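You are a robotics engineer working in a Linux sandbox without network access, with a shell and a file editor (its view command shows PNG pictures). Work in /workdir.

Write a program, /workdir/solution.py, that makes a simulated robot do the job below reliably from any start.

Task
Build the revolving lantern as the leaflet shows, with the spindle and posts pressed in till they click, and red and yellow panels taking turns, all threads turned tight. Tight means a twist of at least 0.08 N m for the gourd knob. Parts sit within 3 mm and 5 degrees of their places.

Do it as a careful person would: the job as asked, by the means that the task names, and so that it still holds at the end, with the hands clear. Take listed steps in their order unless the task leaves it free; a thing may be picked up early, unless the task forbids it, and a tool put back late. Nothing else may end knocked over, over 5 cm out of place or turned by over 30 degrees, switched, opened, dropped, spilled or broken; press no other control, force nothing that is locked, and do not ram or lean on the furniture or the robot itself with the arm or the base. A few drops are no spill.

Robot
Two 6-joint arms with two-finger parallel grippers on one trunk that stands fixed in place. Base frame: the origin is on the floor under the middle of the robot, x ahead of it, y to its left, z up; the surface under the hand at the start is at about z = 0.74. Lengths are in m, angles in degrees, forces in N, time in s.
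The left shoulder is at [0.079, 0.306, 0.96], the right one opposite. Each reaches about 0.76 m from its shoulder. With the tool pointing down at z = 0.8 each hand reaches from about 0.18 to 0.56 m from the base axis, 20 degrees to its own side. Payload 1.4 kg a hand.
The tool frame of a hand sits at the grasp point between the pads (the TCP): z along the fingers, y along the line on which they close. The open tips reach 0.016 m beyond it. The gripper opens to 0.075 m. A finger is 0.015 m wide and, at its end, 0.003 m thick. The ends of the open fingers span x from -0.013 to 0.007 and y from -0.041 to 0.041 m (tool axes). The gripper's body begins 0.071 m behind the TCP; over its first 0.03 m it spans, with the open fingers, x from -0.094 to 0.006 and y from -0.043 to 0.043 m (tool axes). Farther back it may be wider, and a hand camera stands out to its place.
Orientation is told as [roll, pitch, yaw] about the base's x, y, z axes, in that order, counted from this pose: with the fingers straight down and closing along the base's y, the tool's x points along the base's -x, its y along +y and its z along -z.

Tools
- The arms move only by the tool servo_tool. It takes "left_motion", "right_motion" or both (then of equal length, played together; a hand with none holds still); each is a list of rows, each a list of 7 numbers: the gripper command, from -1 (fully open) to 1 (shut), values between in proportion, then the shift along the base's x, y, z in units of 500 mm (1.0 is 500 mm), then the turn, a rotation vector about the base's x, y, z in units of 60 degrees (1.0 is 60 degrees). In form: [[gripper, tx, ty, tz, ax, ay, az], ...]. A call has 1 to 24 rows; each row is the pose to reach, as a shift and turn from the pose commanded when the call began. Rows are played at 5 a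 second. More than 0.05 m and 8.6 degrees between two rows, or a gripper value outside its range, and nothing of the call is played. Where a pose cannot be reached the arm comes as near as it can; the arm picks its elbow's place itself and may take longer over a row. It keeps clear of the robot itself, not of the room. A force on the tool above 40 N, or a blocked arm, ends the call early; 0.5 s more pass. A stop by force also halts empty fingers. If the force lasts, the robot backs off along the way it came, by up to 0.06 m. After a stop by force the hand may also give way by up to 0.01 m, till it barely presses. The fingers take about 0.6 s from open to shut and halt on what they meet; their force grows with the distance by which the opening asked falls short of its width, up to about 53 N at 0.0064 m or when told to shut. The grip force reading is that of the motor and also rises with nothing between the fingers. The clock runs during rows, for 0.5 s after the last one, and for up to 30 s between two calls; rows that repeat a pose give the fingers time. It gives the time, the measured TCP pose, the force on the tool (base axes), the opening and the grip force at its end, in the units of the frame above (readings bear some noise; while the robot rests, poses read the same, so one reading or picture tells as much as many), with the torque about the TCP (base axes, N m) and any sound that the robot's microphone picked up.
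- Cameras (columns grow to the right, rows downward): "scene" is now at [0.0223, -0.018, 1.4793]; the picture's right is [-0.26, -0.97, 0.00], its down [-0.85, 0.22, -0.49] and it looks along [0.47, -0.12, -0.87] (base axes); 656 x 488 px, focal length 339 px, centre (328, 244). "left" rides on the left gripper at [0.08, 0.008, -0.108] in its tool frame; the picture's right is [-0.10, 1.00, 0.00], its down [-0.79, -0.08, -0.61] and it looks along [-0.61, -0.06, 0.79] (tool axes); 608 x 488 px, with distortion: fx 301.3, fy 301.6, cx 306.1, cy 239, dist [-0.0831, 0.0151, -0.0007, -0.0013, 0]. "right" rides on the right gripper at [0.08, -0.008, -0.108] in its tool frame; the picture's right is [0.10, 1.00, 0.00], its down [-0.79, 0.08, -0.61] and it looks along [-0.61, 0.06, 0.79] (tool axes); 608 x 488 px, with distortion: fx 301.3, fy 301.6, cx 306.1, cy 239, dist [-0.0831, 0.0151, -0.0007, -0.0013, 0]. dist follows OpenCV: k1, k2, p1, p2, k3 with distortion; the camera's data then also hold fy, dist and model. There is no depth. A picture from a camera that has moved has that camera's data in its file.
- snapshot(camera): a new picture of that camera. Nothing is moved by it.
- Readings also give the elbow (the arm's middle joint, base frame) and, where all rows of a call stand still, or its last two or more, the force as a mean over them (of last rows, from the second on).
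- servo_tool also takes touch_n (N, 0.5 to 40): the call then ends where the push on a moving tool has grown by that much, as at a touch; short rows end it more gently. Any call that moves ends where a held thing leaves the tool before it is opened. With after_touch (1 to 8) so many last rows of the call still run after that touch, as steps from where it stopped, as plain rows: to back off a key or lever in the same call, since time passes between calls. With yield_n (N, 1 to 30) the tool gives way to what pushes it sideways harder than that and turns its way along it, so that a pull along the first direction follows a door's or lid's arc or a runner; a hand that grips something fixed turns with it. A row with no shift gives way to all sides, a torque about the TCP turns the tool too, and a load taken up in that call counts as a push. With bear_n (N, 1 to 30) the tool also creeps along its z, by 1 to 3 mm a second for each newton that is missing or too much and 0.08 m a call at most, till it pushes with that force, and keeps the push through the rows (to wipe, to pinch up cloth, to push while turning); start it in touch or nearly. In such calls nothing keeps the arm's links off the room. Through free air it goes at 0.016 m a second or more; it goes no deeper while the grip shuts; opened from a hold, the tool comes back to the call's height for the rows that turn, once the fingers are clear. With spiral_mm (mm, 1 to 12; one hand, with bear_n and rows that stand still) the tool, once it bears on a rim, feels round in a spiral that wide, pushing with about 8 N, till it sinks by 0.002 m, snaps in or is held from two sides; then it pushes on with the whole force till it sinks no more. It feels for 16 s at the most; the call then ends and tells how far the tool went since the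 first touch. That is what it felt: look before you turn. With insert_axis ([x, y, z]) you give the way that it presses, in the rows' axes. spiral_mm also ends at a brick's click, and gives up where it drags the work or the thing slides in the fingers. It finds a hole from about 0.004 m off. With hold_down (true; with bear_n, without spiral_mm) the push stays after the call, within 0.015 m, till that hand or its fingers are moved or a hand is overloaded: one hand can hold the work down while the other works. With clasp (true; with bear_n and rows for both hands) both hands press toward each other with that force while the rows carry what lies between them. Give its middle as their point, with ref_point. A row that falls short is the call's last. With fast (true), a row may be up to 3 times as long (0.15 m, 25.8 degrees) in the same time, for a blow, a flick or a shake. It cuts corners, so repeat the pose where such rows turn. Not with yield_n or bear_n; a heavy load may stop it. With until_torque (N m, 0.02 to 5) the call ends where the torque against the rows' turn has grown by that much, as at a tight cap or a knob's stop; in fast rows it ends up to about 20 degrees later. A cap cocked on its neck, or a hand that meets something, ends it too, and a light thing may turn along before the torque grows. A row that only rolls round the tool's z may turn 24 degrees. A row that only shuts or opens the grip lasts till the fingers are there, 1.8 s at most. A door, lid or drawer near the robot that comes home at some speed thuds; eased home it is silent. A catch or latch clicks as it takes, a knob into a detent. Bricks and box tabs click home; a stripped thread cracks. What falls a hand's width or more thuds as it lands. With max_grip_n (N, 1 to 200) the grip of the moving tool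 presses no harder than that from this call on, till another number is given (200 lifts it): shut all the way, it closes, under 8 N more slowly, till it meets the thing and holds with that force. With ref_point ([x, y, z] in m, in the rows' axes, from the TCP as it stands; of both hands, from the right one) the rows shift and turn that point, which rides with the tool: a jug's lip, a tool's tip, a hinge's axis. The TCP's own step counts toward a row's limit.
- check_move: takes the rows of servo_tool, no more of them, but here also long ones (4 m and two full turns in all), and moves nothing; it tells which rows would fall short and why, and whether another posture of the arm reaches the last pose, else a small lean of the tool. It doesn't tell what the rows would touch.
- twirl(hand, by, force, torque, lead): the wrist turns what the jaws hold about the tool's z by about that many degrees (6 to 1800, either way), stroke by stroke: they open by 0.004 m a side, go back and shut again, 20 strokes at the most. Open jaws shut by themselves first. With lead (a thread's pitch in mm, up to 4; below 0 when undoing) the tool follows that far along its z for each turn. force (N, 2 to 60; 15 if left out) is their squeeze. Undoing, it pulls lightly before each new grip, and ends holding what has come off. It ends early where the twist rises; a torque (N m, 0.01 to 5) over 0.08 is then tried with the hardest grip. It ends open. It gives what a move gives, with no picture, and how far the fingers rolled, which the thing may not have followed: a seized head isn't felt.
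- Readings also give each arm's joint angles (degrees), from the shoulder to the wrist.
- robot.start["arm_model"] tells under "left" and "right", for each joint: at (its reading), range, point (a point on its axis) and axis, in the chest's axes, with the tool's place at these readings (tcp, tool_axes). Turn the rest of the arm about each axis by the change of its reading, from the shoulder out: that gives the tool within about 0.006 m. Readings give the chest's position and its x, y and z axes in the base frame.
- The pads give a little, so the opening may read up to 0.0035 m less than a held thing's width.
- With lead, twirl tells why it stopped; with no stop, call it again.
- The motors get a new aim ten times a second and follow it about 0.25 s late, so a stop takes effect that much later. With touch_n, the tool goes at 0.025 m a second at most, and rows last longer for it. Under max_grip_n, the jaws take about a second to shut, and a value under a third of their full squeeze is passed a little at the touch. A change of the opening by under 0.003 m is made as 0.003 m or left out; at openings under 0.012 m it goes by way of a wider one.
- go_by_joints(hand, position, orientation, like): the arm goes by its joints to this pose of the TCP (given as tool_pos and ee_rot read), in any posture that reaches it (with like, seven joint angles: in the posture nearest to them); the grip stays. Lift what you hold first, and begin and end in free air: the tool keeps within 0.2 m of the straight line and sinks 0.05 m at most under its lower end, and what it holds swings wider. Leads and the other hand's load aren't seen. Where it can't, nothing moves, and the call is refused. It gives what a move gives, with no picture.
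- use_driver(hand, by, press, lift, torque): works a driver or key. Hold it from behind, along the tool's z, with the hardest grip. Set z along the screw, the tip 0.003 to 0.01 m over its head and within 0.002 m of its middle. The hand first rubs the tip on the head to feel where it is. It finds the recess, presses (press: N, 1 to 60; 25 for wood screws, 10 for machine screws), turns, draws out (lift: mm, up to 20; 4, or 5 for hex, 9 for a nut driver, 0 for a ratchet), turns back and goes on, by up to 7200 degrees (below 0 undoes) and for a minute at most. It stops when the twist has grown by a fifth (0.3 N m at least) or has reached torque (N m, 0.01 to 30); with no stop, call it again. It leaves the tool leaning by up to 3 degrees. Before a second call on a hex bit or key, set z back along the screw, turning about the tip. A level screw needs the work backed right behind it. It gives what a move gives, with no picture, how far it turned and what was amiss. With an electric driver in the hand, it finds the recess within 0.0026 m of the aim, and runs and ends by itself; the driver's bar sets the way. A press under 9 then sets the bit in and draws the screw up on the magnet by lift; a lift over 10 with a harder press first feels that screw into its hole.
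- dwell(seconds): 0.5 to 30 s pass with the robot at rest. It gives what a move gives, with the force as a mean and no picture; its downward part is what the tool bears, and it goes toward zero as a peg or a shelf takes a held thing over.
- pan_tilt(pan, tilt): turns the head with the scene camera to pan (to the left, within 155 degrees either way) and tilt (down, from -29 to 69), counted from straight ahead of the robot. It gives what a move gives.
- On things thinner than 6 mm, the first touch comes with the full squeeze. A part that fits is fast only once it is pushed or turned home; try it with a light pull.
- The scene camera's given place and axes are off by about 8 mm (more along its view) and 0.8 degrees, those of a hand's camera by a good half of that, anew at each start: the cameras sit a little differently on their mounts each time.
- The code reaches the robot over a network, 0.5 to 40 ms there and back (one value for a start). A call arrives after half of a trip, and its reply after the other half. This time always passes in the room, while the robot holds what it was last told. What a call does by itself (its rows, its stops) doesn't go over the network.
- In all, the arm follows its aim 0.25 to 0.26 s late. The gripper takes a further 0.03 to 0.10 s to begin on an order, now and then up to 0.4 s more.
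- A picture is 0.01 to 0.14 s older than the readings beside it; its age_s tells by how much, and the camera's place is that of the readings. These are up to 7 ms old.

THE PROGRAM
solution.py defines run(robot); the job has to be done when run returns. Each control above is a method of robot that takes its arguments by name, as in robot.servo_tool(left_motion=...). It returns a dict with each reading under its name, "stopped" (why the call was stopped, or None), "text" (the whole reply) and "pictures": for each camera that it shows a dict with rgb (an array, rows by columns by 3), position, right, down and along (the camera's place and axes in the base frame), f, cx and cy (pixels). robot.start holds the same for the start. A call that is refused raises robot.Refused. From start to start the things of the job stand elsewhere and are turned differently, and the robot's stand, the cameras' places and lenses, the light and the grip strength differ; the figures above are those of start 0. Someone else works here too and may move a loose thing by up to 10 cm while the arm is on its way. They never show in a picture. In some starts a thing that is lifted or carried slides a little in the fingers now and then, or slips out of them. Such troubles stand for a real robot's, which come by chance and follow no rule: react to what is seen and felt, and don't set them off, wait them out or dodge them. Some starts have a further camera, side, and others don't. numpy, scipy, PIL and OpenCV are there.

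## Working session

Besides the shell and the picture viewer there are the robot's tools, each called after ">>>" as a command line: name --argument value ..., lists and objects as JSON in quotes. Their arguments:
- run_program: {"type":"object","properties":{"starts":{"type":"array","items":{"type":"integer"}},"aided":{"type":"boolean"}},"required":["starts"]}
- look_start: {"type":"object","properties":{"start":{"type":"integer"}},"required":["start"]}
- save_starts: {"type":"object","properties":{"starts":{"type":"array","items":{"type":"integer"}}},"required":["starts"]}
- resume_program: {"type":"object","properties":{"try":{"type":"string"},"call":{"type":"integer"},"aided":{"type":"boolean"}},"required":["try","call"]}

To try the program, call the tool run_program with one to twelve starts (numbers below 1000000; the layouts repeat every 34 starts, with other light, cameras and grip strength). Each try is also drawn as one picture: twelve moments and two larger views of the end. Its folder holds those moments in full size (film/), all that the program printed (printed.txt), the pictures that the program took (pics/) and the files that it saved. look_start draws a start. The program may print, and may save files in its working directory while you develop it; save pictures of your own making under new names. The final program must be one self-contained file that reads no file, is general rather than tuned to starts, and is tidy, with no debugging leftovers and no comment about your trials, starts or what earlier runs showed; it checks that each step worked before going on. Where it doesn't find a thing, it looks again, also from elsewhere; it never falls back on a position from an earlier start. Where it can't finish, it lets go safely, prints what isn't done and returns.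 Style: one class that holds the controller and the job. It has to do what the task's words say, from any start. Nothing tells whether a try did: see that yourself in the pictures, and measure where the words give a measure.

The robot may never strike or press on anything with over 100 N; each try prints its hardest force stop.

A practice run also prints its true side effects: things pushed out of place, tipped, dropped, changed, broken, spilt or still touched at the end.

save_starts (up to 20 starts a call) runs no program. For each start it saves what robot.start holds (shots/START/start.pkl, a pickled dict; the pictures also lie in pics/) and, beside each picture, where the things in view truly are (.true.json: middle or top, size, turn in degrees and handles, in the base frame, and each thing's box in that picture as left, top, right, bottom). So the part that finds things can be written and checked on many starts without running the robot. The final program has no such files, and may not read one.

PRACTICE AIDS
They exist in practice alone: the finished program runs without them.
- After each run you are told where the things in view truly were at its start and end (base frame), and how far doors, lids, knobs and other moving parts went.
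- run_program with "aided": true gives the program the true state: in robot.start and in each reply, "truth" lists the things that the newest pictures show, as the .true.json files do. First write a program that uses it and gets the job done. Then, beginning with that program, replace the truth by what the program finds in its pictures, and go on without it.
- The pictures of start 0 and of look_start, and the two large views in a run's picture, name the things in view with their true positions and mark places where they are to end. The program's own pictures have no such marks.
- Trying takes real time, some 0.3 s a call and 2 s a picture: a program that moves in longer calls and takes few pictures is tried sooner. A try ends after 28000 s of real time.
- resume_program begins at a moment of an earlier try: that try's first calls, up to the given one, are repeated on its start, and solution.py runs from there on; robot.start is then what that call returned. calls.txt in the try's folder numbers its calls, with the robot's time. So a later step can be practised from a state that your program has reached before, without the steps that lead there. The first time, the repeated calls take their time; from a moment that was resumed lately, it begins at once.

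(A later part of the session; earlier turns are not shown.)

>>> run_program --starts '[0]' --aided true

```text
start 0: the program ran to its end; ended at 7 s after 8 calls; force stops 0; side effects: none; picture: runs/003_start0/film.png
truly, at the start (base frame, m): lantern base middle [0.41, -0.15, 0.756], turned -90.0 degrees; candle ring middle [0.417, -0.639, 0.756], turned -79.0 degrees; paper rotor middle [0.289, -0.392, 0.778], turned -13.0 degrees; red lantern panel middle [0.51, -0.322, 0.81], turned 0.0 degrees; yellow lantern panel middle [0.51, -0.406, 0.81], turned 0.0 degrees; red lantern panel middle [0.51, -0.36, 0.81], turned 0.0 degrees; yellow lantern panel middle [0.51, -0.448, 0.81], turned 0.0 degrees; red lantern panel middle [0.51, -0.486, 0.81], turned 0.0 degrees; yellow lantern panel middle [0.51, -0.528, 0.81], turned 0.0 degrees; lantern crown middle [0.359, 0.176, 0.762], turned -82.0 degrees; lantern spindle middle [0.515, 0.01, 0.806], turned -90.0 degrees; grooved post middle [0.515, 0.25, 0.824], turned -90.0 degrees; grooved post middle [0.515, 0.21, 0.824], turned -90.0 degrees; grooved post middle [0.515, 0.17, 0.824], turned -90.0 degrees; grooved post middle [0.515, 0.13, 0.824], turned -90.0 degrees; grooved post middle [0.515, 0.09, 0.824], turned -90.0 degrees
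truly, at the end (base frame, m): lantern base middle [0.41, -0.15, 0.756], turned -90.0 degrees; candle ring middle [0.417, -0.639, 0.756], turned -79.0 degrees; paper rotor middle [0.289, -0.392, 0.778], turned -13.0 degrees; red lantern panel middle [0.51, -0.322, 0.81], turned 0.0 degrees; red lantern panel middle [0.51, -0.486, 0.81], turned 0.0 degrees; yellow lantern panel middle [0.51, -0.528, 0.81], turned 0.0 degrees; lantern crown middle [0.359, 0.176, 0.762], turned -82.0 degrees; lantern spindle middle [0.515, 0.01, 0.806], turned -90.0 degrees; grooved post middle [0.515, 0.25, 0.824], turned -90.0 degrees; grooved post middle [0.515, 0.21, 0.824], turned -90.0 degrees; grooved post middle [0.515, 0.17, 0.824], turned -90.0 degrees; grooved post middle [0.515, 0.13, 0.824], turned -90.0 degrees; grooved post middle [0.515, 0.09, 0.824], turned -90.0 degrees; grooved post middle [0.515, 0.05, 0.824], turned -90.0 degrees; gourd knob middle [0.38, -0.535, 0.754], turned 52.0 degrees; leaflet middle [0.679, -0.153, 0.873], turned -90.0 degrees
out the tool's z of", 'chest position', 'chest axes', 'head pan, tilt', 'truth', 'pictures']
snap 1.3144991397857666 ['stopped', 'text', 'taken', 'truth', 'pictures']
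[{'name': 'lantern base', 'centre': [0.41, -0.15, 0.756], 'size': [0.232, 0.201, 0.033], 'yaw': -90.0, 'tilt': 0, 'foot_top_z': [0.74, 0.773]}, {'name': 'candle ring', 'centre': [0.417, -0.639, 0.756], 'size': [0.056, 0.056, 0.032], 'yaw': -79.0, 'tilt': 0, 'foot_top_z': [0.74, 0.772]}, {'name': 'paper rotor', 'centre': [0.289, -0.392, 0.778], 'size': [0.104, 0.104, 0.077], 'yaw': -13.0, 'tilt': 0, 'foot_top_z': [0.74, 0.817]}, {'name': 'red lantern panel', 'centre': [0.51, -0.322, 0.81], 'size': [0.078, 0.003, 0.124], 'yaw': 0.0, 'tilt': 2, 'foot_top_z': [0.748, 0.872]}, {'name': 'yellow lantern panel', 'centre': [0.51, -0.406, 0.81], 'size': [0.078, 0.003, 0.124], 'yaw': 0.0, 'tilt': 2, 'foot_top_z': [0.748, 0.872]}, {'name': 'red lantern panel', 'centre': [0.51, -0.36, 0.81], 'size': [0.078, 0.003, 0.124], 'yaw': 0.0, 'tilt': 2, 'foot_top_z': [0.748, 0.872]}, {'name': 'yellow lantern panel', 'centre': [0.51, -0.448, 0.81], 'size': [0.078, 0.003, 0.124], 'yaw': 0.0, 'tilt': 2, 'foot_top_z': [0.748, 0.872]}, {'name': 'red lantern panel', 'centre': [0.51, -0.486, 0.81], 'size': [0.078, 0.003, 0.124], 'yaw': 0.0, 'tilt': 2, 'foot_top_z': [0.748, 0.872]}, {'name': 'yellow lantern panel', 'centre': [0.51, -0.528, 0.81], 'size': [0.078, 0.003, 0.124], 'yaw': 0.0, 'tilt': 2, 'foot_top_z': [0.748, 0.872]}, {'name': 'lantern crown', 'centre': [0.359, 0.176, 0.762], 'size': [0.24, 0.211, 0.044], 'yaw': -82.0, 'tilt': 0, 'foot_top_z': [0.74, 0.784]}, {'name': 'lantern spindle', 'centre': [0.515, 0.01, 0.806], 'size': [0.012, 0.012, 0.125], 'yaw': -90.0, 'tilt': 0, 'foot_top_z': [0.744, 0.869]}, {'name': 'grooved post', 'centre': [0.515, 0.25, 0.824], 'size': [0.018, 0.021, 0.156], 'yaw': -90.0, 'tilt': 0, 'foot_top_z': [0.746, 0.902]}, {'name': 'grooved post', 'centre': [0.515, 0.21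, 0.824], 'size': [0.018, 0.021, 0.156], 'yaw': -90.0, 'tilt': 0, 'foot_top_z': [0.746, 0.902]}, {'name': 'grooved post', 'centre': [0.515, 0.17, 0.824], 'size': [0.018, 0.021, 0.156], 'yaw': -90.0, 'tilt': 0, 'foot_top_z': [0.746, 0.902]}, {'name': 'grooved post', 'centre': [0.515, 0.13, 0.824], 'size': [0.018, 0.021, 0.156], 'yaw': -90.0, 'tilt': 0, 'foot_top_z': [0.746, 0.902]}, {'name': 'grooved post', 'centre': [0.515, 0.09, 0.824], 'size': [0.018, 0.021, 0.156], 'yaw': -90.0, 'tilt': 0, 'foot_top_z': [0.746, 0.902]}]
```

```bash
cd /workdir; ls runs/003_start0 runs/003_start0/*/; head -c 3500 runs/003_start0/printed.txt; cat runs/003_start0/calls.txt
```

```text
runs/003_start0:
calls.txt
film
film.png
pics
printed.txt
solution.py

runs/003_start0/film/:
00_0s.png
01_0s.png
02_0s.png
03_6s.png
04_6s.png
05_6s.png
06_6s.png
07_6s.png
08_6s.png
09_7s.png
10_7s.png
11_7s.png

runs/003_start0/pics/:
000_left.json
000_left.png
000_right.json
000_right.png
000_scene.json
000_scene.png
002_right.json
002_right.png
004_right.json
004_right.png
007_right.json
007_right.png
009_right.json
009_right.png
['Refused', 'start']
8.85536789894104 t: 3.5
left_tool_pos: [0.3028, 0.3902, 0.9616]
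left_ee_rot: [0.7, 0.2, 0.1]
left_ft_force: [-1.0, 0.4, -0.5]
left_moment: [0.02, 0.01, 0.01]
left_gripper_width: 0.075
left_gripper_force: 0.0
left_joint angles: [-17.0, 6.3, 0.0, 102.1, 71.5, 90.7, -17.0]
left_elbow: [0.107, 0.3141, 1.222]
right_tool_pos: [0.5462, -0.1188, 1.0313]
right_ee_rot: [3.0, -29.9, -1.2]
right_ft_force: [-2.7, -1.9, -1.0]
right_moment: [0.15, -0.43, 0.01]
right_gripper_width: 0.075
right_gripper_force: 0.1
right_joint angles: [21.4, 52.1, 0.0, 18.1, 80.8, 98.3, 19.7]
right_elbow: [0.2721, -0.2162, 1.1219]
right hand out of reach, approached as far as the arm can: row 14 (row 14: joint 4 at its end (1 is at the shoulder); short by 0.039 m and 2.0 degrees)
right joints allow a turn about the tool's z of: [100.0, -10.0]
chest position: [-0.0, -0.0, 0.96]
chest axes: [[1.0, 0.0, 0.0], [0.0, 1.0, 0.0], [0.0, 0.0, 1.0]]
head pan, tilt: [-14.8, 61.0] [] None ['stopped', 'text', 't', 'left_tool_pos', 'left_ee_rot', 'left_ft_force', 'left_moment', 'left_gripper_width', 'left_gripper_force', 'left_joint angles', 'left_elbow', 'right_tool_pos', 'right_ee_rot', 'right_ft_force', 'right_moment', 'right_gripper_width', 'right_gripper_force', 'right_joint angles', 'right_elbow', 'right hand out of reach, approached as far as the arm can', "right joints allow a turn about the tool's z of", 'chest position', 'chest axes', 'head pan, tilt', 'truth', 'pictures']
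snap 1.2692508697509766 ['stopped', 'text', 'taken', 'truth', 'pictures']
2.542311906814575 t: 4.6
left_tool_pos: [0.3028, 0.3903, 0.9616]
left_ee_rot: [0.7, 0.2, 0.1]
left_ft_force: [-0.4, -0.3, -0.5]
left_moment: [0.02, -0.02, -0.01]
left_gripper_width: 0.075
left_gripper_force: 0.1
left_joint angles: [-17.1, 6.3, 0.0, 102.1, 71.5, 90.7, -17.0]
left_elbow: [0.107, 0.3141, 1.222]
right_tool_pos: [0.5217, -0.2298, 0.9935]
right_ee_rot: [-0.4, -22.1, 0.0]
right_ft_force: [6.4, 2.6, 3.3]
right_moment: [-0.03, 0.05, -0.05]
right_gripper_width: 0.075
right_gripper_force: 0.0
right_joint angles: [9.2, 35.4, 0.0, 55.2, 67.7, 93.8, 8.5]
right_elbow: [0.231, -0.2719, 1.1752]
right joints allow a turn about the tool's z of: [110.0, -130.0]
chest position: [-0.0001, -0.0, 0.96]
chest axes: [[1.0, 0.0, 0.0001], [0.0, 1.0, 0.0], [-0.0001, 0.0, 1.0]]
head pan, tilt: [-14.8, 61.0] [] None ['stopped', 'text', 't', 'left_tool_pos', 'left_ee_rot', 'left_ft_force', 'left_moment', 'left_gripper_width', 'left_gripper_force', 'left_joint angles', 'left_elbow', 'right_tool_pos', 'right_ee_rot', 'right_ft_force', 'right_moment', 'right_gripper_width', 'right_gripper_force', 'right_joint angles', 'right_elbow', "right joints allow a turn about the tool's z of", 'chest position', 'chest axes', 'head pan, tilt', 'truth', 'pictures']
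snap 1.0407860279083252 ['stopped', 'text', 'taken', 'truth', 'pictures']
2.070913553237915 t: 5.5
left_tool_pos: [0.3028, 0.3903, 0.9616]
left_ee_rot: [0.7, 0.2, 0.1]
left_ft_force: [0.1, 0.3, 0.2]
left_moment: [0.02, -0.02, -0.03]
left_gripper_width: 0.075
left_gripper_force: 0.2
left_joint angles: [-17.1, 6.3, 0.0, 102.1, 71.5, 90.7, -17.0]
left_elbow: [0.107, 0.3141, 1.222]
right_tool_pos: [0.5234, -0.2294, 0.9458]
right_ee_rot: [-0.3, -23.0, 0.0]
right_ft_force: [3.8, 2.2, 0.8]
right_moment: [0.0, 0.03, 0.0]
right_gripper_width: 0.075
right_gripper_force: 0.1
right_joint angles: [9.3, 33.0, 0.0, 70.1, 54.2, 93.9, 8.5]
right_elbow: [0.2219, -0.2739, 1.1808]
right joints allow a t1 3.5 s servo_tool
2 3.5 s snapshot
3 4.6 s servo_tool
4 4.6 s snapshot
5 5.5 s servo_tool
6 5.5 s snapshot
7 6.9 s servo_tool
8 6.9 s snapshot
```

```bash
cd /workdir; python3 -c "
from PIL import Image
fs=['002','004','007','009']
M=Image.new('RGB',(1216,976))
for k,f in enumerate(fs):
    M.paste(Image.open(f'runs/003_start0/pics/{f}_right.png').rotate(180),(k%2*608,k//2*488))
M.save('v/m.png')"
```

```text
(no output)
```

View /workdir/v/m.png

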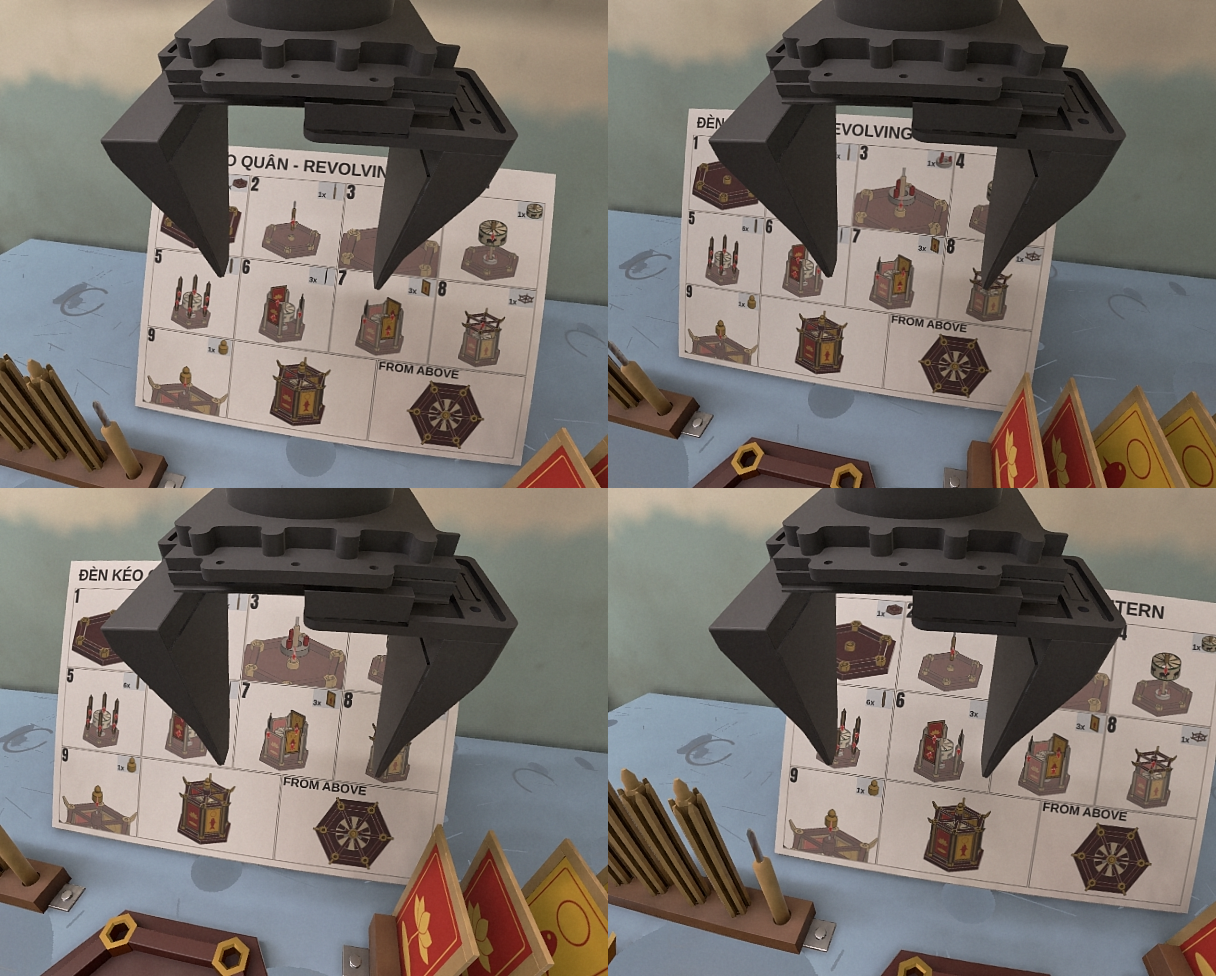

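```bash
cd /workdir; cat > dev.py <<'E'
import numpy as np, pickle, time
from scipy.spatial.transform import Rotation as Rot
R0=np.diag([-1.,1,-1])
def E(*a): return Rot.from_euler('xyz',a,degrees=True).as_matrix()@R0
def rot(r,h): return E(*r[h+'_ee_rot'])
np.set_printoptions(precision=4,suppress=True,linewidth=160)
class Dev:
    def __init__(s,robot):
        s.robot=robot; r=s.r=robot.start
        s.cmd={h:[np.array(r[h+'_tool_pos']),rot(r,h)] for h in('left','right')}
        s.g={'left':-1,'right':-1}; s.log=[]
    def show(s,h,tag=''):
        r=s.r
        print(tag,'t',r['t'],h,'p',r[h+'_tool_pos'],'e',r[h+'_ee_rot'],'F',r[h+'_ft_force'],'w',r[h+'_gripper_width'],'q',r[h+'_joint angles'],r['stopped'],[ (k,v) for k,v in r.items() if not k.startswith(('left_','right_','chest','head')) and k not in('t','text','stopped','truth','pictures') and 'allow' not in k])
    def go(s,h,p,R,g=None,step=0.04,hold=0,quiet=False,**k):
        if g is not None: s.g[h]=g
        p0,Ra=s.cmd[h]
        d=np.array(p)-p0; rv=Rot.from_matrix(R@Ra.T).as_rotvec()
        n=int(max(1,np.ceil(np.linalg.norm(d)/step),np.ceil(np.degrees(np.linalg.norm(rv))/7.5)))
        rows=[[s.g[h],*(d*i/n/0.5),*(np.degrees(rv)*i/n/60)] for i in range(1,n+1)]
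        rows+= [rows[-1]]*hold
        s.r=s.robot.servo_tool(**{h+'_motion':rows},**k)
        s.cmd[h]=[np.array(p,float),R]
        if not quiet: s.show(h)
        return s.r
    def snap(s,c,tag=''):
        x=s.robot.snapshot(camera=c)
        s.log.append(dict(cam=c,tag=tag,pic=x['pictures'][c],truth=x.get('truth'),r={k:v for k,v in s.r.items() if k not in('pictures','truth','text')}))
        return x
    def save(s): pickle.dump(s.log,open('log.pkl','wb'))
E
cat > solution.py <<'E'
import sys; sys.path.insert(0,'/workdir')
from dev import *
def run(robot):
    d=Dev(robot)
    # base centre 0.36,-0.05 ; start 5
    for p,e in (([.36,-.15,.95],(0,0,0)),([.40,-.05,.86],(0,0,0)),([.40,-.05,.81],(0,20,0)),([.36,-.05,.80],(0,35,0)),([.30,-.05,.80],(0,0,0)),
                ([.36,-.25,.93],(0,0,0)),([.39,-.254,.85],(0,30,0)),([.36,-.30,.93],(0,0,0)),([.44,-.30,.92],(0,0,0)),([.46,-.30,.92],(0,30,0)),
                ([.36,-.46,.93],(0,0,0)),([.36,-.50,.81],(0,0,0)),([.38,-.50,.80],(0,30,0)),([.29,-.45,.79],(0,0,0)),([.36,-.40,.95],(0,0,0)),
                ([.5,-.1,.95],(0,-20,0)),([.56,-.1,.93],(0,-30,0)),([.4,-.4,.98],(0,0,0))):
        d.go('right',p,E(*e)); d.snap('right')
    for p,e in (([.30,.25,.95],(0,0,0)),([.30,.25,.84],(0,0,0)),([.32,.25,.83],(0,30,0)),([.27,.25,.80],(0,0,0)),([.38,.25,.94],(0,0,0)),([.44,.19,.93],(0,0,0)),([.49,.19,.93],(0,30,0)),([.40,.13,.93],(0,0,0)),([.39,.13,.84],(0,-15,0)),([.39,.25,.86],(0,-15,0))):
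        d.go('left',p,E(*e)); d.snap('left')
    d.save()
E
```

```text
(no output)
```

>>> run_program --starts '[5]' --aided true

```text
start 5: the program ran to its end; ended at 40 s after 56 calls; force stops 0; side effects: none; picture: runs/004_start5/film.png
truly, at the start (base frame, m): lantern base middle [0.36, -0.05, 0.756], turned -90.0 degrees; candle ring middle [0.35, -0.508, 0.756], turned 12.0 degrees; paper rotor middle [0.349, -0.254, 0.778], turned 176.0 degrees; red lantern panel middle [0.46, -0.222, 0.81], turned 0.0 degrees; yellow lantern panel middle [0.46, -0.306, 0.81], turned 0.0 degrees; red lantern panel middle [0.46, -0.26, 0.81], turned 0.0 degrees; yellow lantern panel middle [0.46, -0.348, 0.81], turned 0.0 degrees; red lantern panel middle [0.46, -0.386, 0.81], turned 0.0 degrees; yellow lantern panel middle [0.46, -0.428, 0.81], turned 0.0 degrees; lantern crown middle [0.275, 0.251, 0.762], turned -101.0 degrees; lantern spindle middle [0.465, 0.11, 0.806], turned -90.0 degrees; grooved post middle [0.465, 0.35, 0.824], turned -90.0 degrees; grooved post middle [0.465, 0.31, 0.824], turned -90.0 degrees; grooved post middle [0.465, 0.27, 0.824], turned -90.0 degrees; grooved post middle [0.465, 0.23, 0.824], turned -90.0 degrees; grooved post middle [0.465, 0.19, 0.824], turned -90.0 degrees
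truly, at the end (base frame, m): lantern base middle [0.36, -0.05, 0.756], turned -90.0 degrees; candle ring middle [0.35, -0.508, 0.756], turned 12.0 degrees; paper rotor middle [0.349, -0.254, 0.778], turned 176.0 degrees; red lantern panel middle [0.46, -0.224, 0.81], turned 0.0 degrees; yellow lantern panel middle [0.46, -0.306, 0.81], turned 0.0 degrees; red lantern panel middle [0.46, -0.26, 0.81], turned 0.0 degrees; yellow lantern panel middle [0.46, -0.348, 0.81], turned 0.0 degrees; red lantern panel middle [0.46, -0.386, 0.81], turned 0.0 degrees; yellow lantern panel middle [0.46, -0.426, 0.81], turned 0.0 degrees; lantern crown middle [0.275, 0.251, 0.762], turned -101.0 degrees; lantern spindle middle [0.465, 0.11, 0.806], turned -90.0 degrees; grooved post middle [0.465, 0.35, 0.824], turned -90.0 degrees; grooved post middle [0.465, 0.31, 0.824], turned -90.0 degrees; grooved post middle [0.465, 0.27, 0.824], turned -90.0 degrees; grooved post middle [0.465, 0.23, 0.824], turned -90.0 degrees; grooved post middle [0.465, 0.19, 0.824], turned -90.0 degrees
, 0.5] w 0.0752 q [-35.2, 20.9, 0.0, 119.5, 15.7, 73.9, -31.8] None []
 t 18.3 right p [0.4021, -0.5009, 0.8113] e [0.4, 1.5, -0.2] F [-5.3, 1.8, 0.3] w 0.0752 q [-27.4, 45.4, 0.0, 80.5, 55.6, 90.3, -27.2] None []
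 t 19.9 right p [0.3133, -0.4505, 0.8006] e [-0.1, -28.3, 0.2] F [2.5, -2.5, -1.8] w 0.0752 q [-35.2, 8.7, 0.0, 142.3, 5.3, 74.2, -32.0] None []
 t 21.4 right p [0.385, -0.3992, 0.9611] e [0.0, -28.8, 0.4] F [-1.9, 1.3, -2.1] w 0.0752 q [-19.3, -0.8, 0.0, 111.5, 42.0, 80.6, -17.4] None []
 t 23.7 right p [0.5226, -0.1021, 0.9618] e [0.1, -48.5, 0.0] F [-4.4, -2.5, -1.8] w 0.0752 q [28.3, 21.6, 0.0, 93.2, 20.4, 110.6, 19.6] None []
 t 24.7 right p [0.5827, -0.0996, 0.9422] e [0.9, -58.3, -0.6] F [-2.6, -1.3, -0.7] w 0.0752 q [26.2, 29.6, 0.0, 92.8, 2.0, 111.8, 14.8] None []
 t 27.0 right p [0.4229, -0.4, 0.9905] e [-0.2, -28.6, 0.2] F [2.7, -0.7, 0.3] w 0.0752 q [-17.2, 6.7, 0.0, 96.9, 49.0, 81.9, -15.4] None []
 t 28.5 left p [0.3004, 0.2492, 0.9519] e [-0.1, -0.2, -0.2] F [-1.9, 0.5, 0.8] w 0.0752 q [10.1, 3.8, 0.0, 107.0, 69.0, 89.9, 10.0] None []
 t 29.7 left p [0.3019, 0.248, 0.8403] e [-0.2, -0.4, -0.1] F [-0.1, -0.5, 0.9] w 0.0752 q [10.2, 12.4, 0.0, 124.2, 42.9, 89.9, 10.1] None []
 t 31.0 left p [0.3208, 0.2494, 0.8294] e [0.2, 29.5, -0.2] F [-2.5, -0.5, 1.1] w 0.0752 q [7.7, 44.6, 0.0, 90.5, 74.3, 86.5, 6.6] None []
 t 32.4 left p [0.2709, 0.2502, 0.7995] e [-0.2, 0.3, 0.0] F [3.7, -1.9, -1.4] w 0.0752 q [10.9, 13.4, 0.0, 135.0, 31.8, 89.7, 10.9] None []
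 t 33.9 left p [0.3774, 0.2484, 0.9402] e [-0.2, -0.2, -0.1] F [-4.9, -0.8, -1.3] w 0.0752 q [8.0, 20.7, 0.0, 89.0, 70.1, 89.8, 7.9] None []
 t 35.1 left p [0.4385, 0.1891, 0.9315] e [-0.4, -0.3, -0.2] F [-4.6, 1.3, -2.0] w 0.0752 q [14.6, 38.2, 0.0, 64.6, 76.8, 89.7, 14.5] None []
 t 35.8 left p [0.4559, 0.186, 0.9275] e [-0.4, 2.5, -0.2] F [-6.3, 0.9, -2.0] w 0.0752 q [14.2, 47.1, 0.0, 50.8, 84.5, 89.0, 14.0] None [('left hand out of reach, approached as far as the arm can', 'row 1 (row 1: joint 4 at its end (1 is at the shoulder); short by 0.004 m and 2.0 degrees)')]
 t 37.1 left p [0.3575, 0.1287, 0.9292] e [-0.1, -24.5, -0.4] F [3.7, -3.1, 0.5] w 0.0752 q [32.5, 5.5, 0.0, 110.9, 42.5, 102.7, 29.8] None []
 t 38.3 left p [0.3495, 0.1301, 0.8411] e [-0.7, -40.0, 0.6] F [4.2, -0.9, 0.0] w 0.0752 q [37.9, 4.8, 0.0, 139.7, 1.8, 113.0, 31.2] None []
 t 39.6 left p [0.3496, 0.25, 0.8597] e [-0.3, -39.9, 0.4] F [3.5, -2.1, -1.3] w 0.0752 q [12.9, -10.8, 0.0, 150.1, 1.5, 98.3, 10.3] None []
```

```bash
cd /workdir; ls runs/004_start5; cat > lm.py <<'E'
import sys,pickle
from PIL import Image, ImageDraw
def lm(run,idx,out='v/m.png',cols=3,scale=1.0,crop=None):
    L=pickle.load(open(f'{run}/log.pkl','rb'))
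    ims=[]
    for i in idx:
        im=Image.fromarray(L[i]['pic']['rgb'])
        if L[i]['cam'] in('left','right'): im=im.rotate(180)
        if crop: im=im.crop(crop)
        im=im.resize((int(im.width*scale),int(im.height*scale)),Image.LANCZOS)
        ImageDraw.Draw(im).text((3,3),f"{i} {L[i]['tag']}",fill=(255,255,0))
        ims.append(im)
    w=max(i.width for i in ims);h=max(i.height for i in ims)
    M=Image.new('RGB',(w*cols,h*((len(ims)+cols-1)//cols)))
    for k,i in enumerate(ims): M.paste(i,(k%cols*w,k//cols*h))
    M.save(out)
if __name__=='__main__':
    lm(sys.argv[1],eval(sys.argv[2]),cols=int(sys.argv[3]) if len(sys.argv)>3 else 3,scale=float(sys.argv[4]) if len(sys.argv)>4 else 1,crop=eval(sys.argv[5]) if len(sys.argv)>5 else None)
E
python3 lm.py runs/004_start5 "range(9)"; cp v/m.png v/m1.png; python3 lm.py runs/004_start5 "range(19,28)"; head -12 runs/004_start5/printed.txt | cut -c1-330
```

```text
calls.txt
film
film.png
log.pkl
pics
printed.txt
solution.py
 t 2.5 right p [0.3586, -0.1491, 0.9507] e [0.6, 0.2, 0.2] F [-3.7, -2.9, -0.9] w 0.0752 q [23.5, 22.8, 0.0, 83.9, 73.3, 89.4, 23.4] None []
 t 3.9 right p [0.3975, -0.0507, 0.8609] e [0.5, 0.5, 0.1] F [-3.3, -3.7, -0.6] w 0.0752 q [32.9, 45.5, 0.0, 68.4, 66.3, 89.3, 32.8] None []
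 t 5.0 right p [0.3999, -0.0497, 0.8169] e [0.2, 18.2, -0.1] F [-0.3, 0.0, -0.2] w 0.0752 q [29.9, 70.3, 0.0, 37.3, 88.2, 80.8, 28.8] None []
 t 5.8 right p [0.3944, -0.0517, 0.811] e [-0.1, 19.5, -0.1] F [-1.6, -0.9, -0.6] w 0.0752 q [29.9, 70.3, 0.0, 39.2, 87.6, 80.4, 28.6] None [('right hand out of reach, approached as far as the arm can', 'row 1 (row 1: joint 4 at its end (1 is at the shoulder); short by 0.015 m and 6.0 degrees)')]
 t 7.3 right p [0.3354, -0.0493, 0.8109] e [0.6, -15.1, -0.1] F [3.5, 2.8, -0.3] w 0.0752 q [42.2, 28.0, 0.0, 108.8, 31.4, 99.6, 41.2] None []
 t 9.2 right p [0.3941, -0.2503, 0.9385] e [0.1, -14.8, -0.1] F [-0.6, 0.5, -1.4] w 0.0752 q [8.4, 10.8, 0.0, 101.4, 53.1, 92.0, 8.2] None []
 t 10.5 right p [0.4234, -0.2543, 0.8619] e [0.3, 15.1, -0.2] F [-5.5, 0.3, -0.2] w 0.0752 q [5.7, 50.2, 0.0, 64.2, 80.6, 88.2, 5.6] None []
 t 11.9 right p [0.3954, -0.2975, 0.9414] e [0.5, -15.1, 0.0] F [-0.3, -0.1, -0.7] w 0.0752 q [0.2, 9.9, 0.0, 101.9, 53.1, 89.6, 0.2] None []
 t 13.0 right p [0.4734, -0.2982, 0.9318] e [0.4, -15.0, 0.0] F [-5.7, -0.1, -2.4] w 0.0752 q [0.0, 27.6, 0.0, 80.5, 57.0, 89.6, 0.0] None []
 t 14.1 right p [0.4848, -0.2989, 0.9317] e [0.4, 1.2, 0.0] F [4.0, -0.1, 0.5] w 0.0752 q [0.0, 51.1, 0.0, 42.3, 87.7, 89.6, 0.0] None [('right hand out of reach, approached as far as the arm can', 'row 3 (row 3: joint 4 at its end (1 is at the shoulder); short by 0.005 m and 6.0 degrees)')]
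 t 15.7 right p [0.3845, -0.4605, 0.9389] e [-0.1, -28.3, 0.1] F [0.7, 0.5, -2.6] w 0.0752 q [-29.4, 6.0, 0.0, 109.0, 39.8, 76.6, -26.5] None []
 t 17.0 right p [0.384, -0.4997, 0.8212] e [0.1, -28.5, 0.0] F [-2.0, 3.2, 0.5] w 0.0752 q [-35.2, 20.9, 0.0, 119.5, 15.7, 73.9, -31.8] None []
```

View /workdir/v/m1.png

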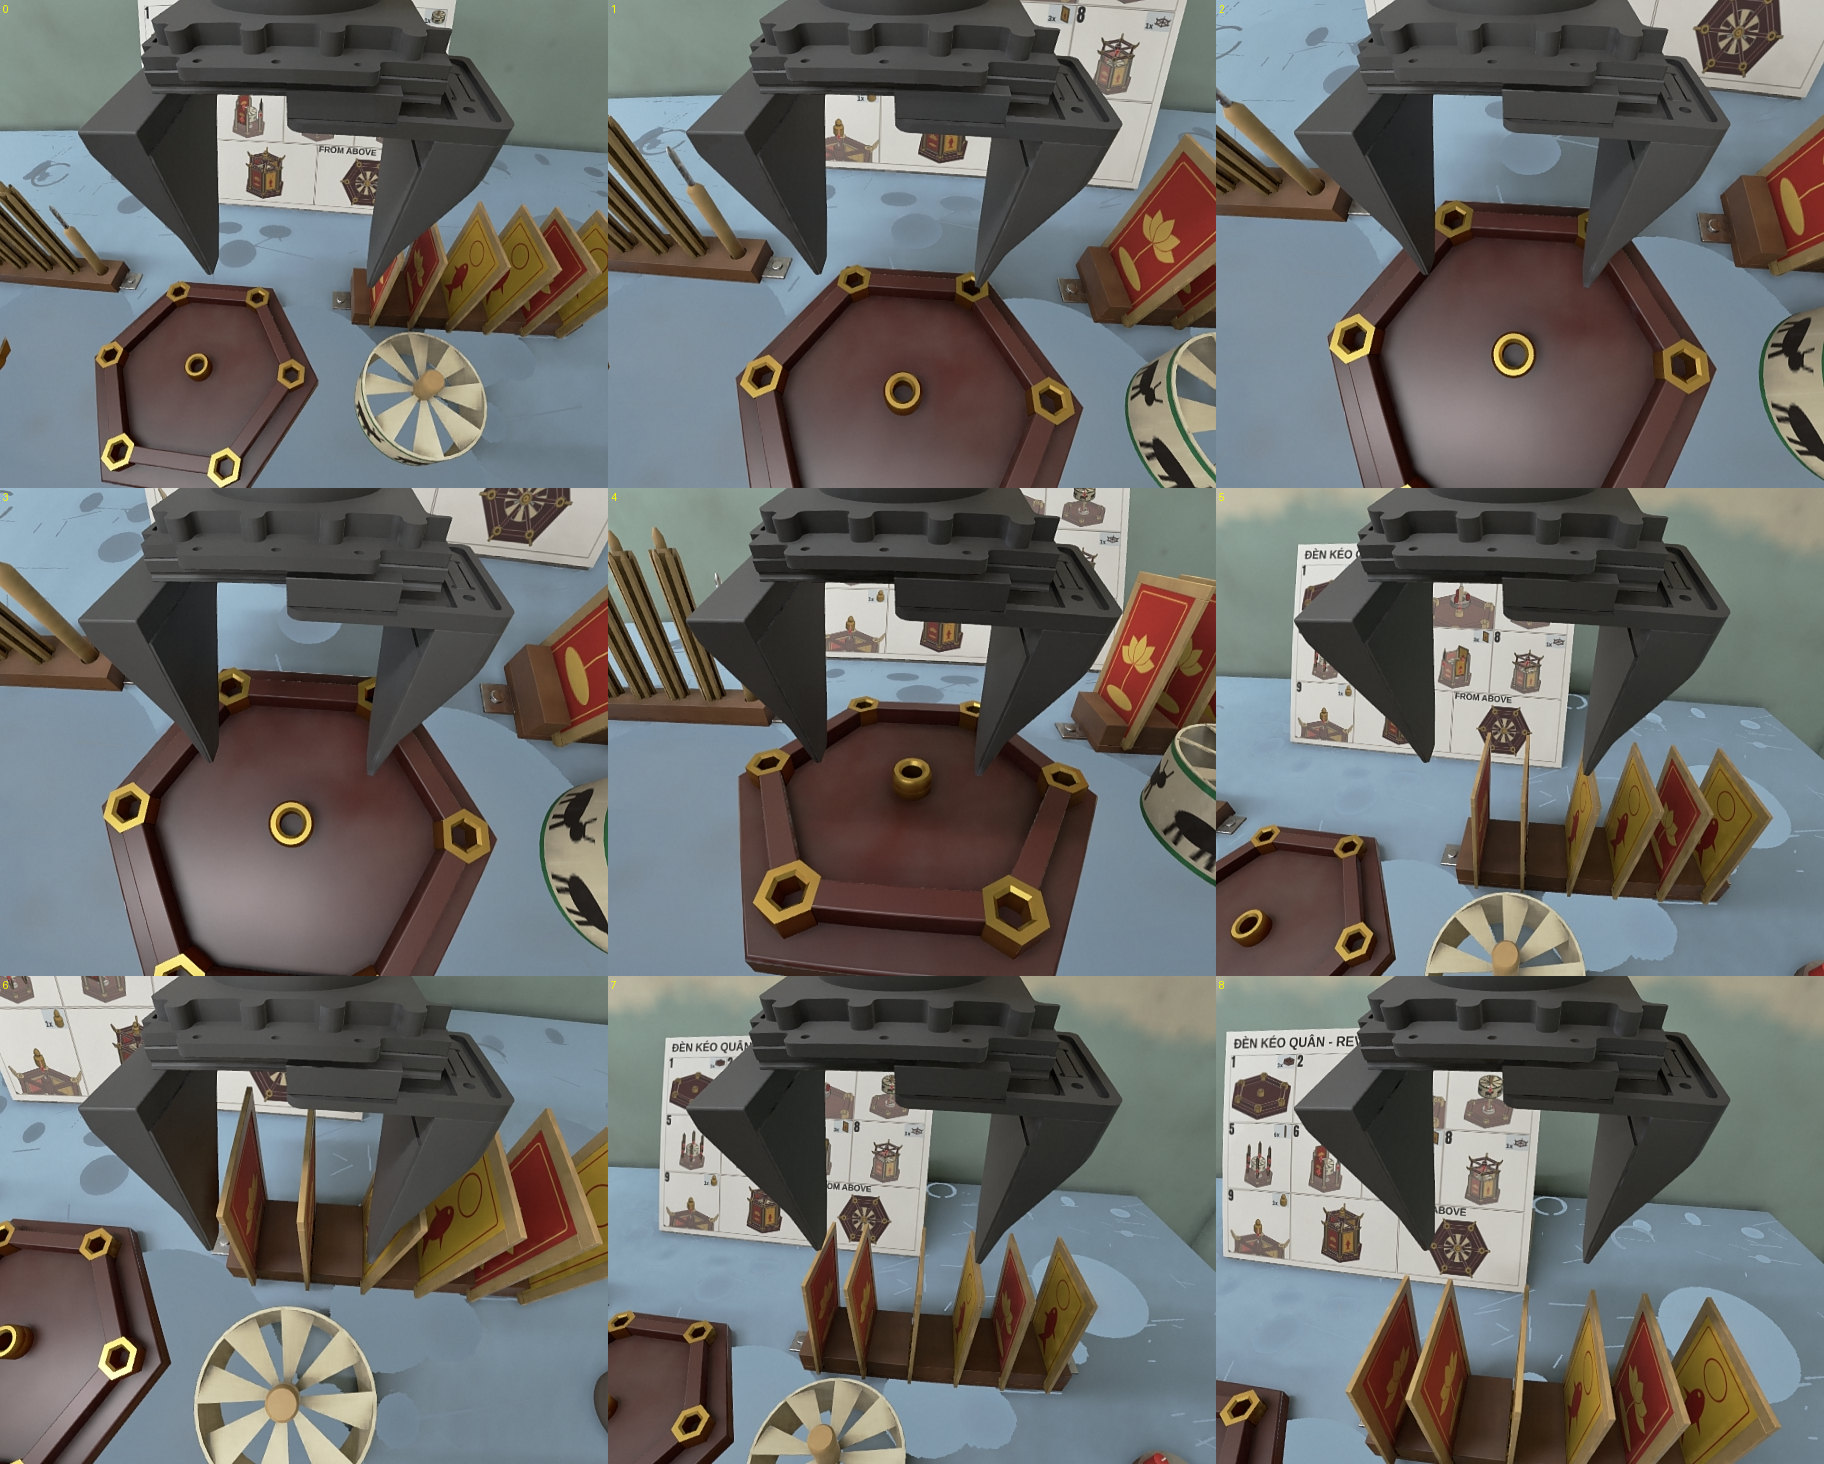

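View /workdir/v/m.png

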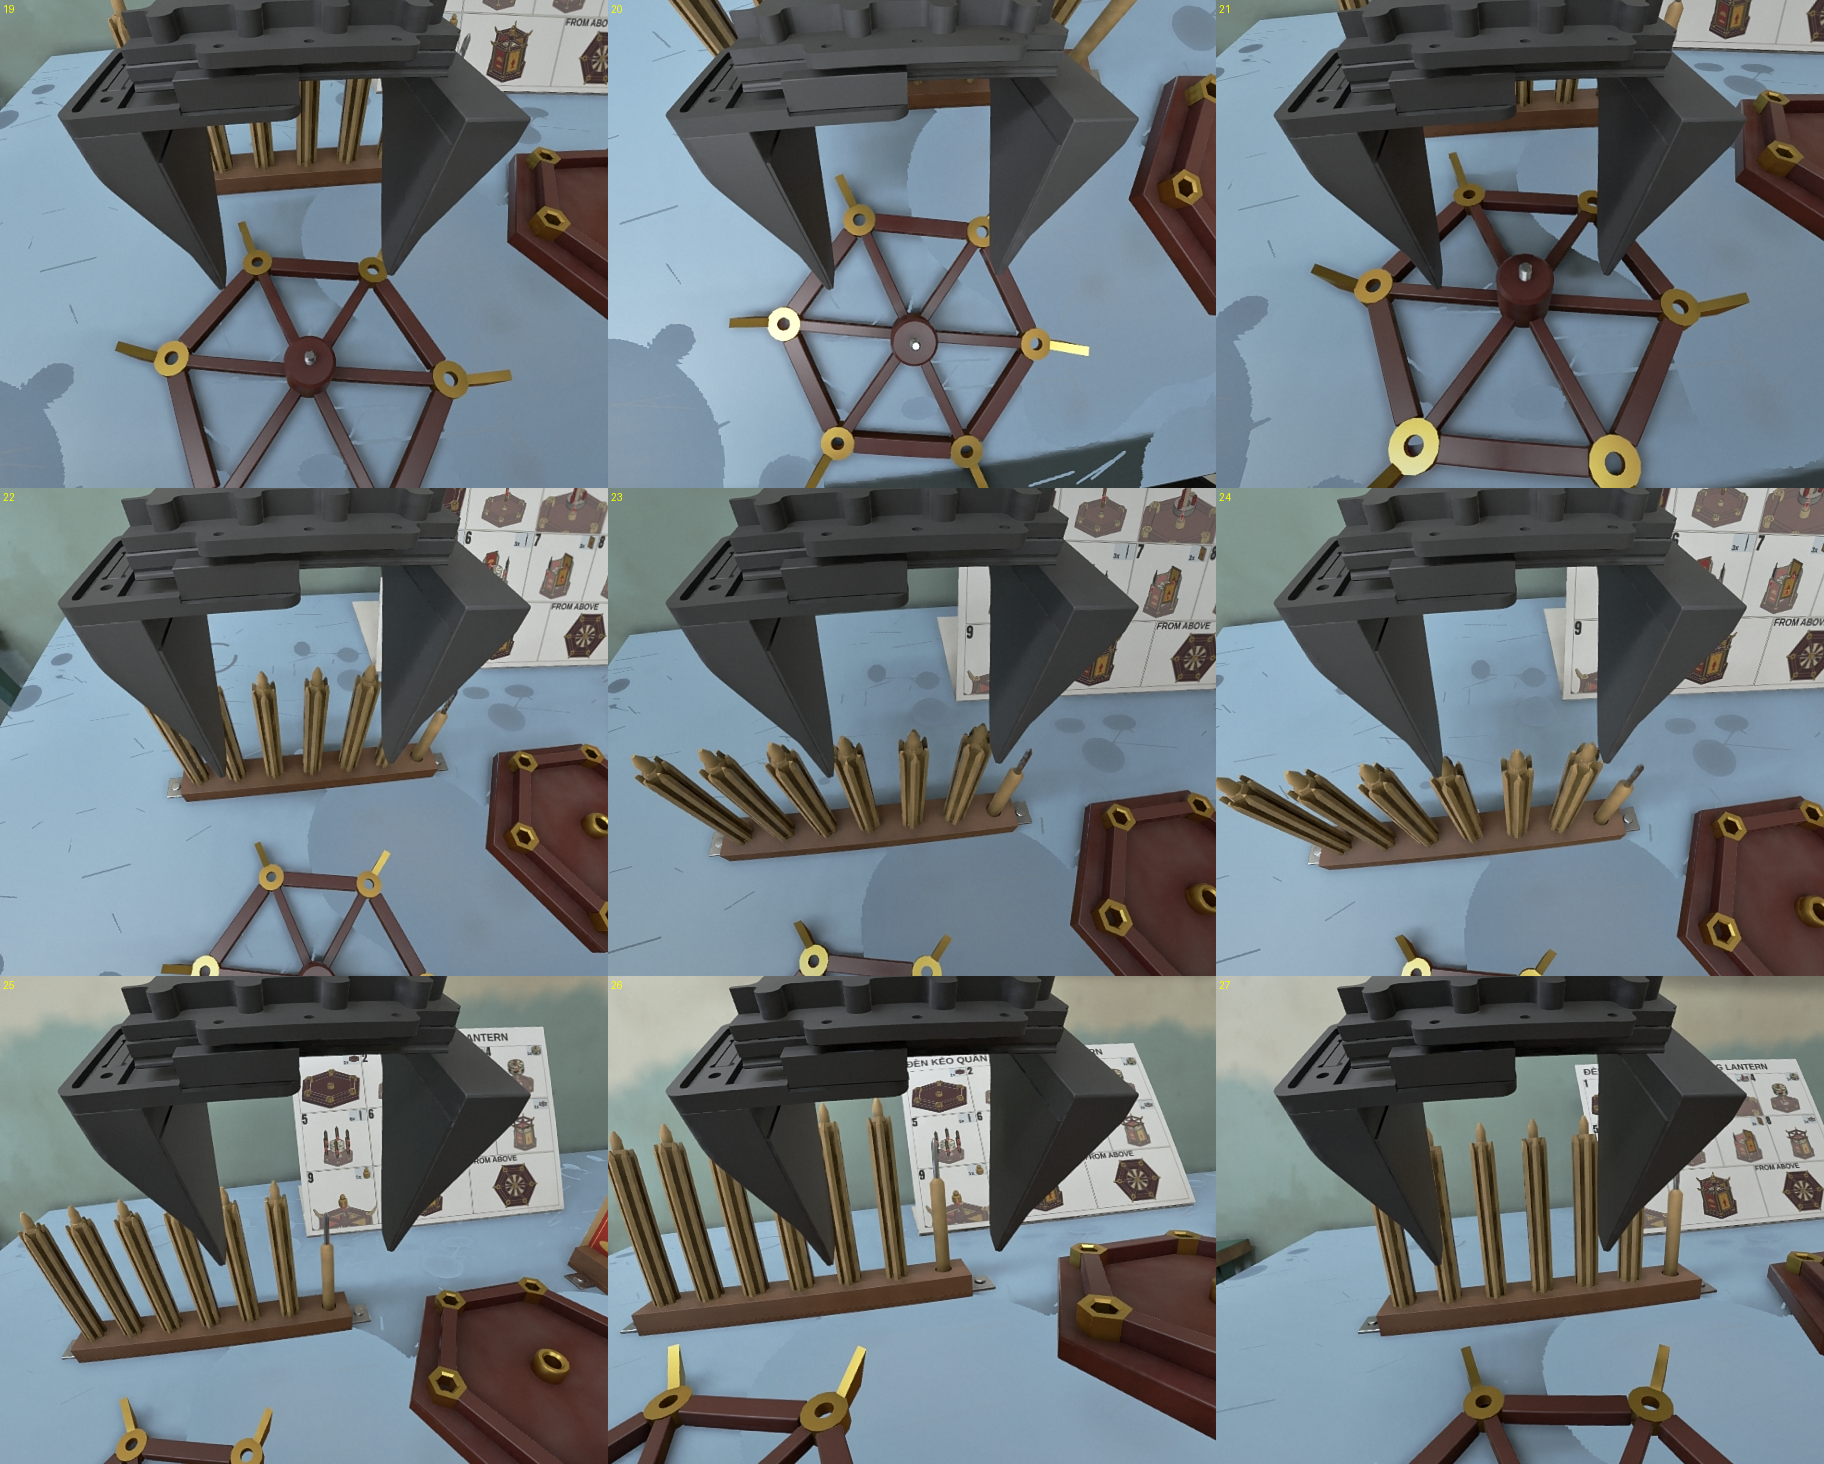

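```bash
cd /workdir; python3 lm.py runs/004_start5 "[10,11,12,13,15,16]"
```

```text
(no output)
```

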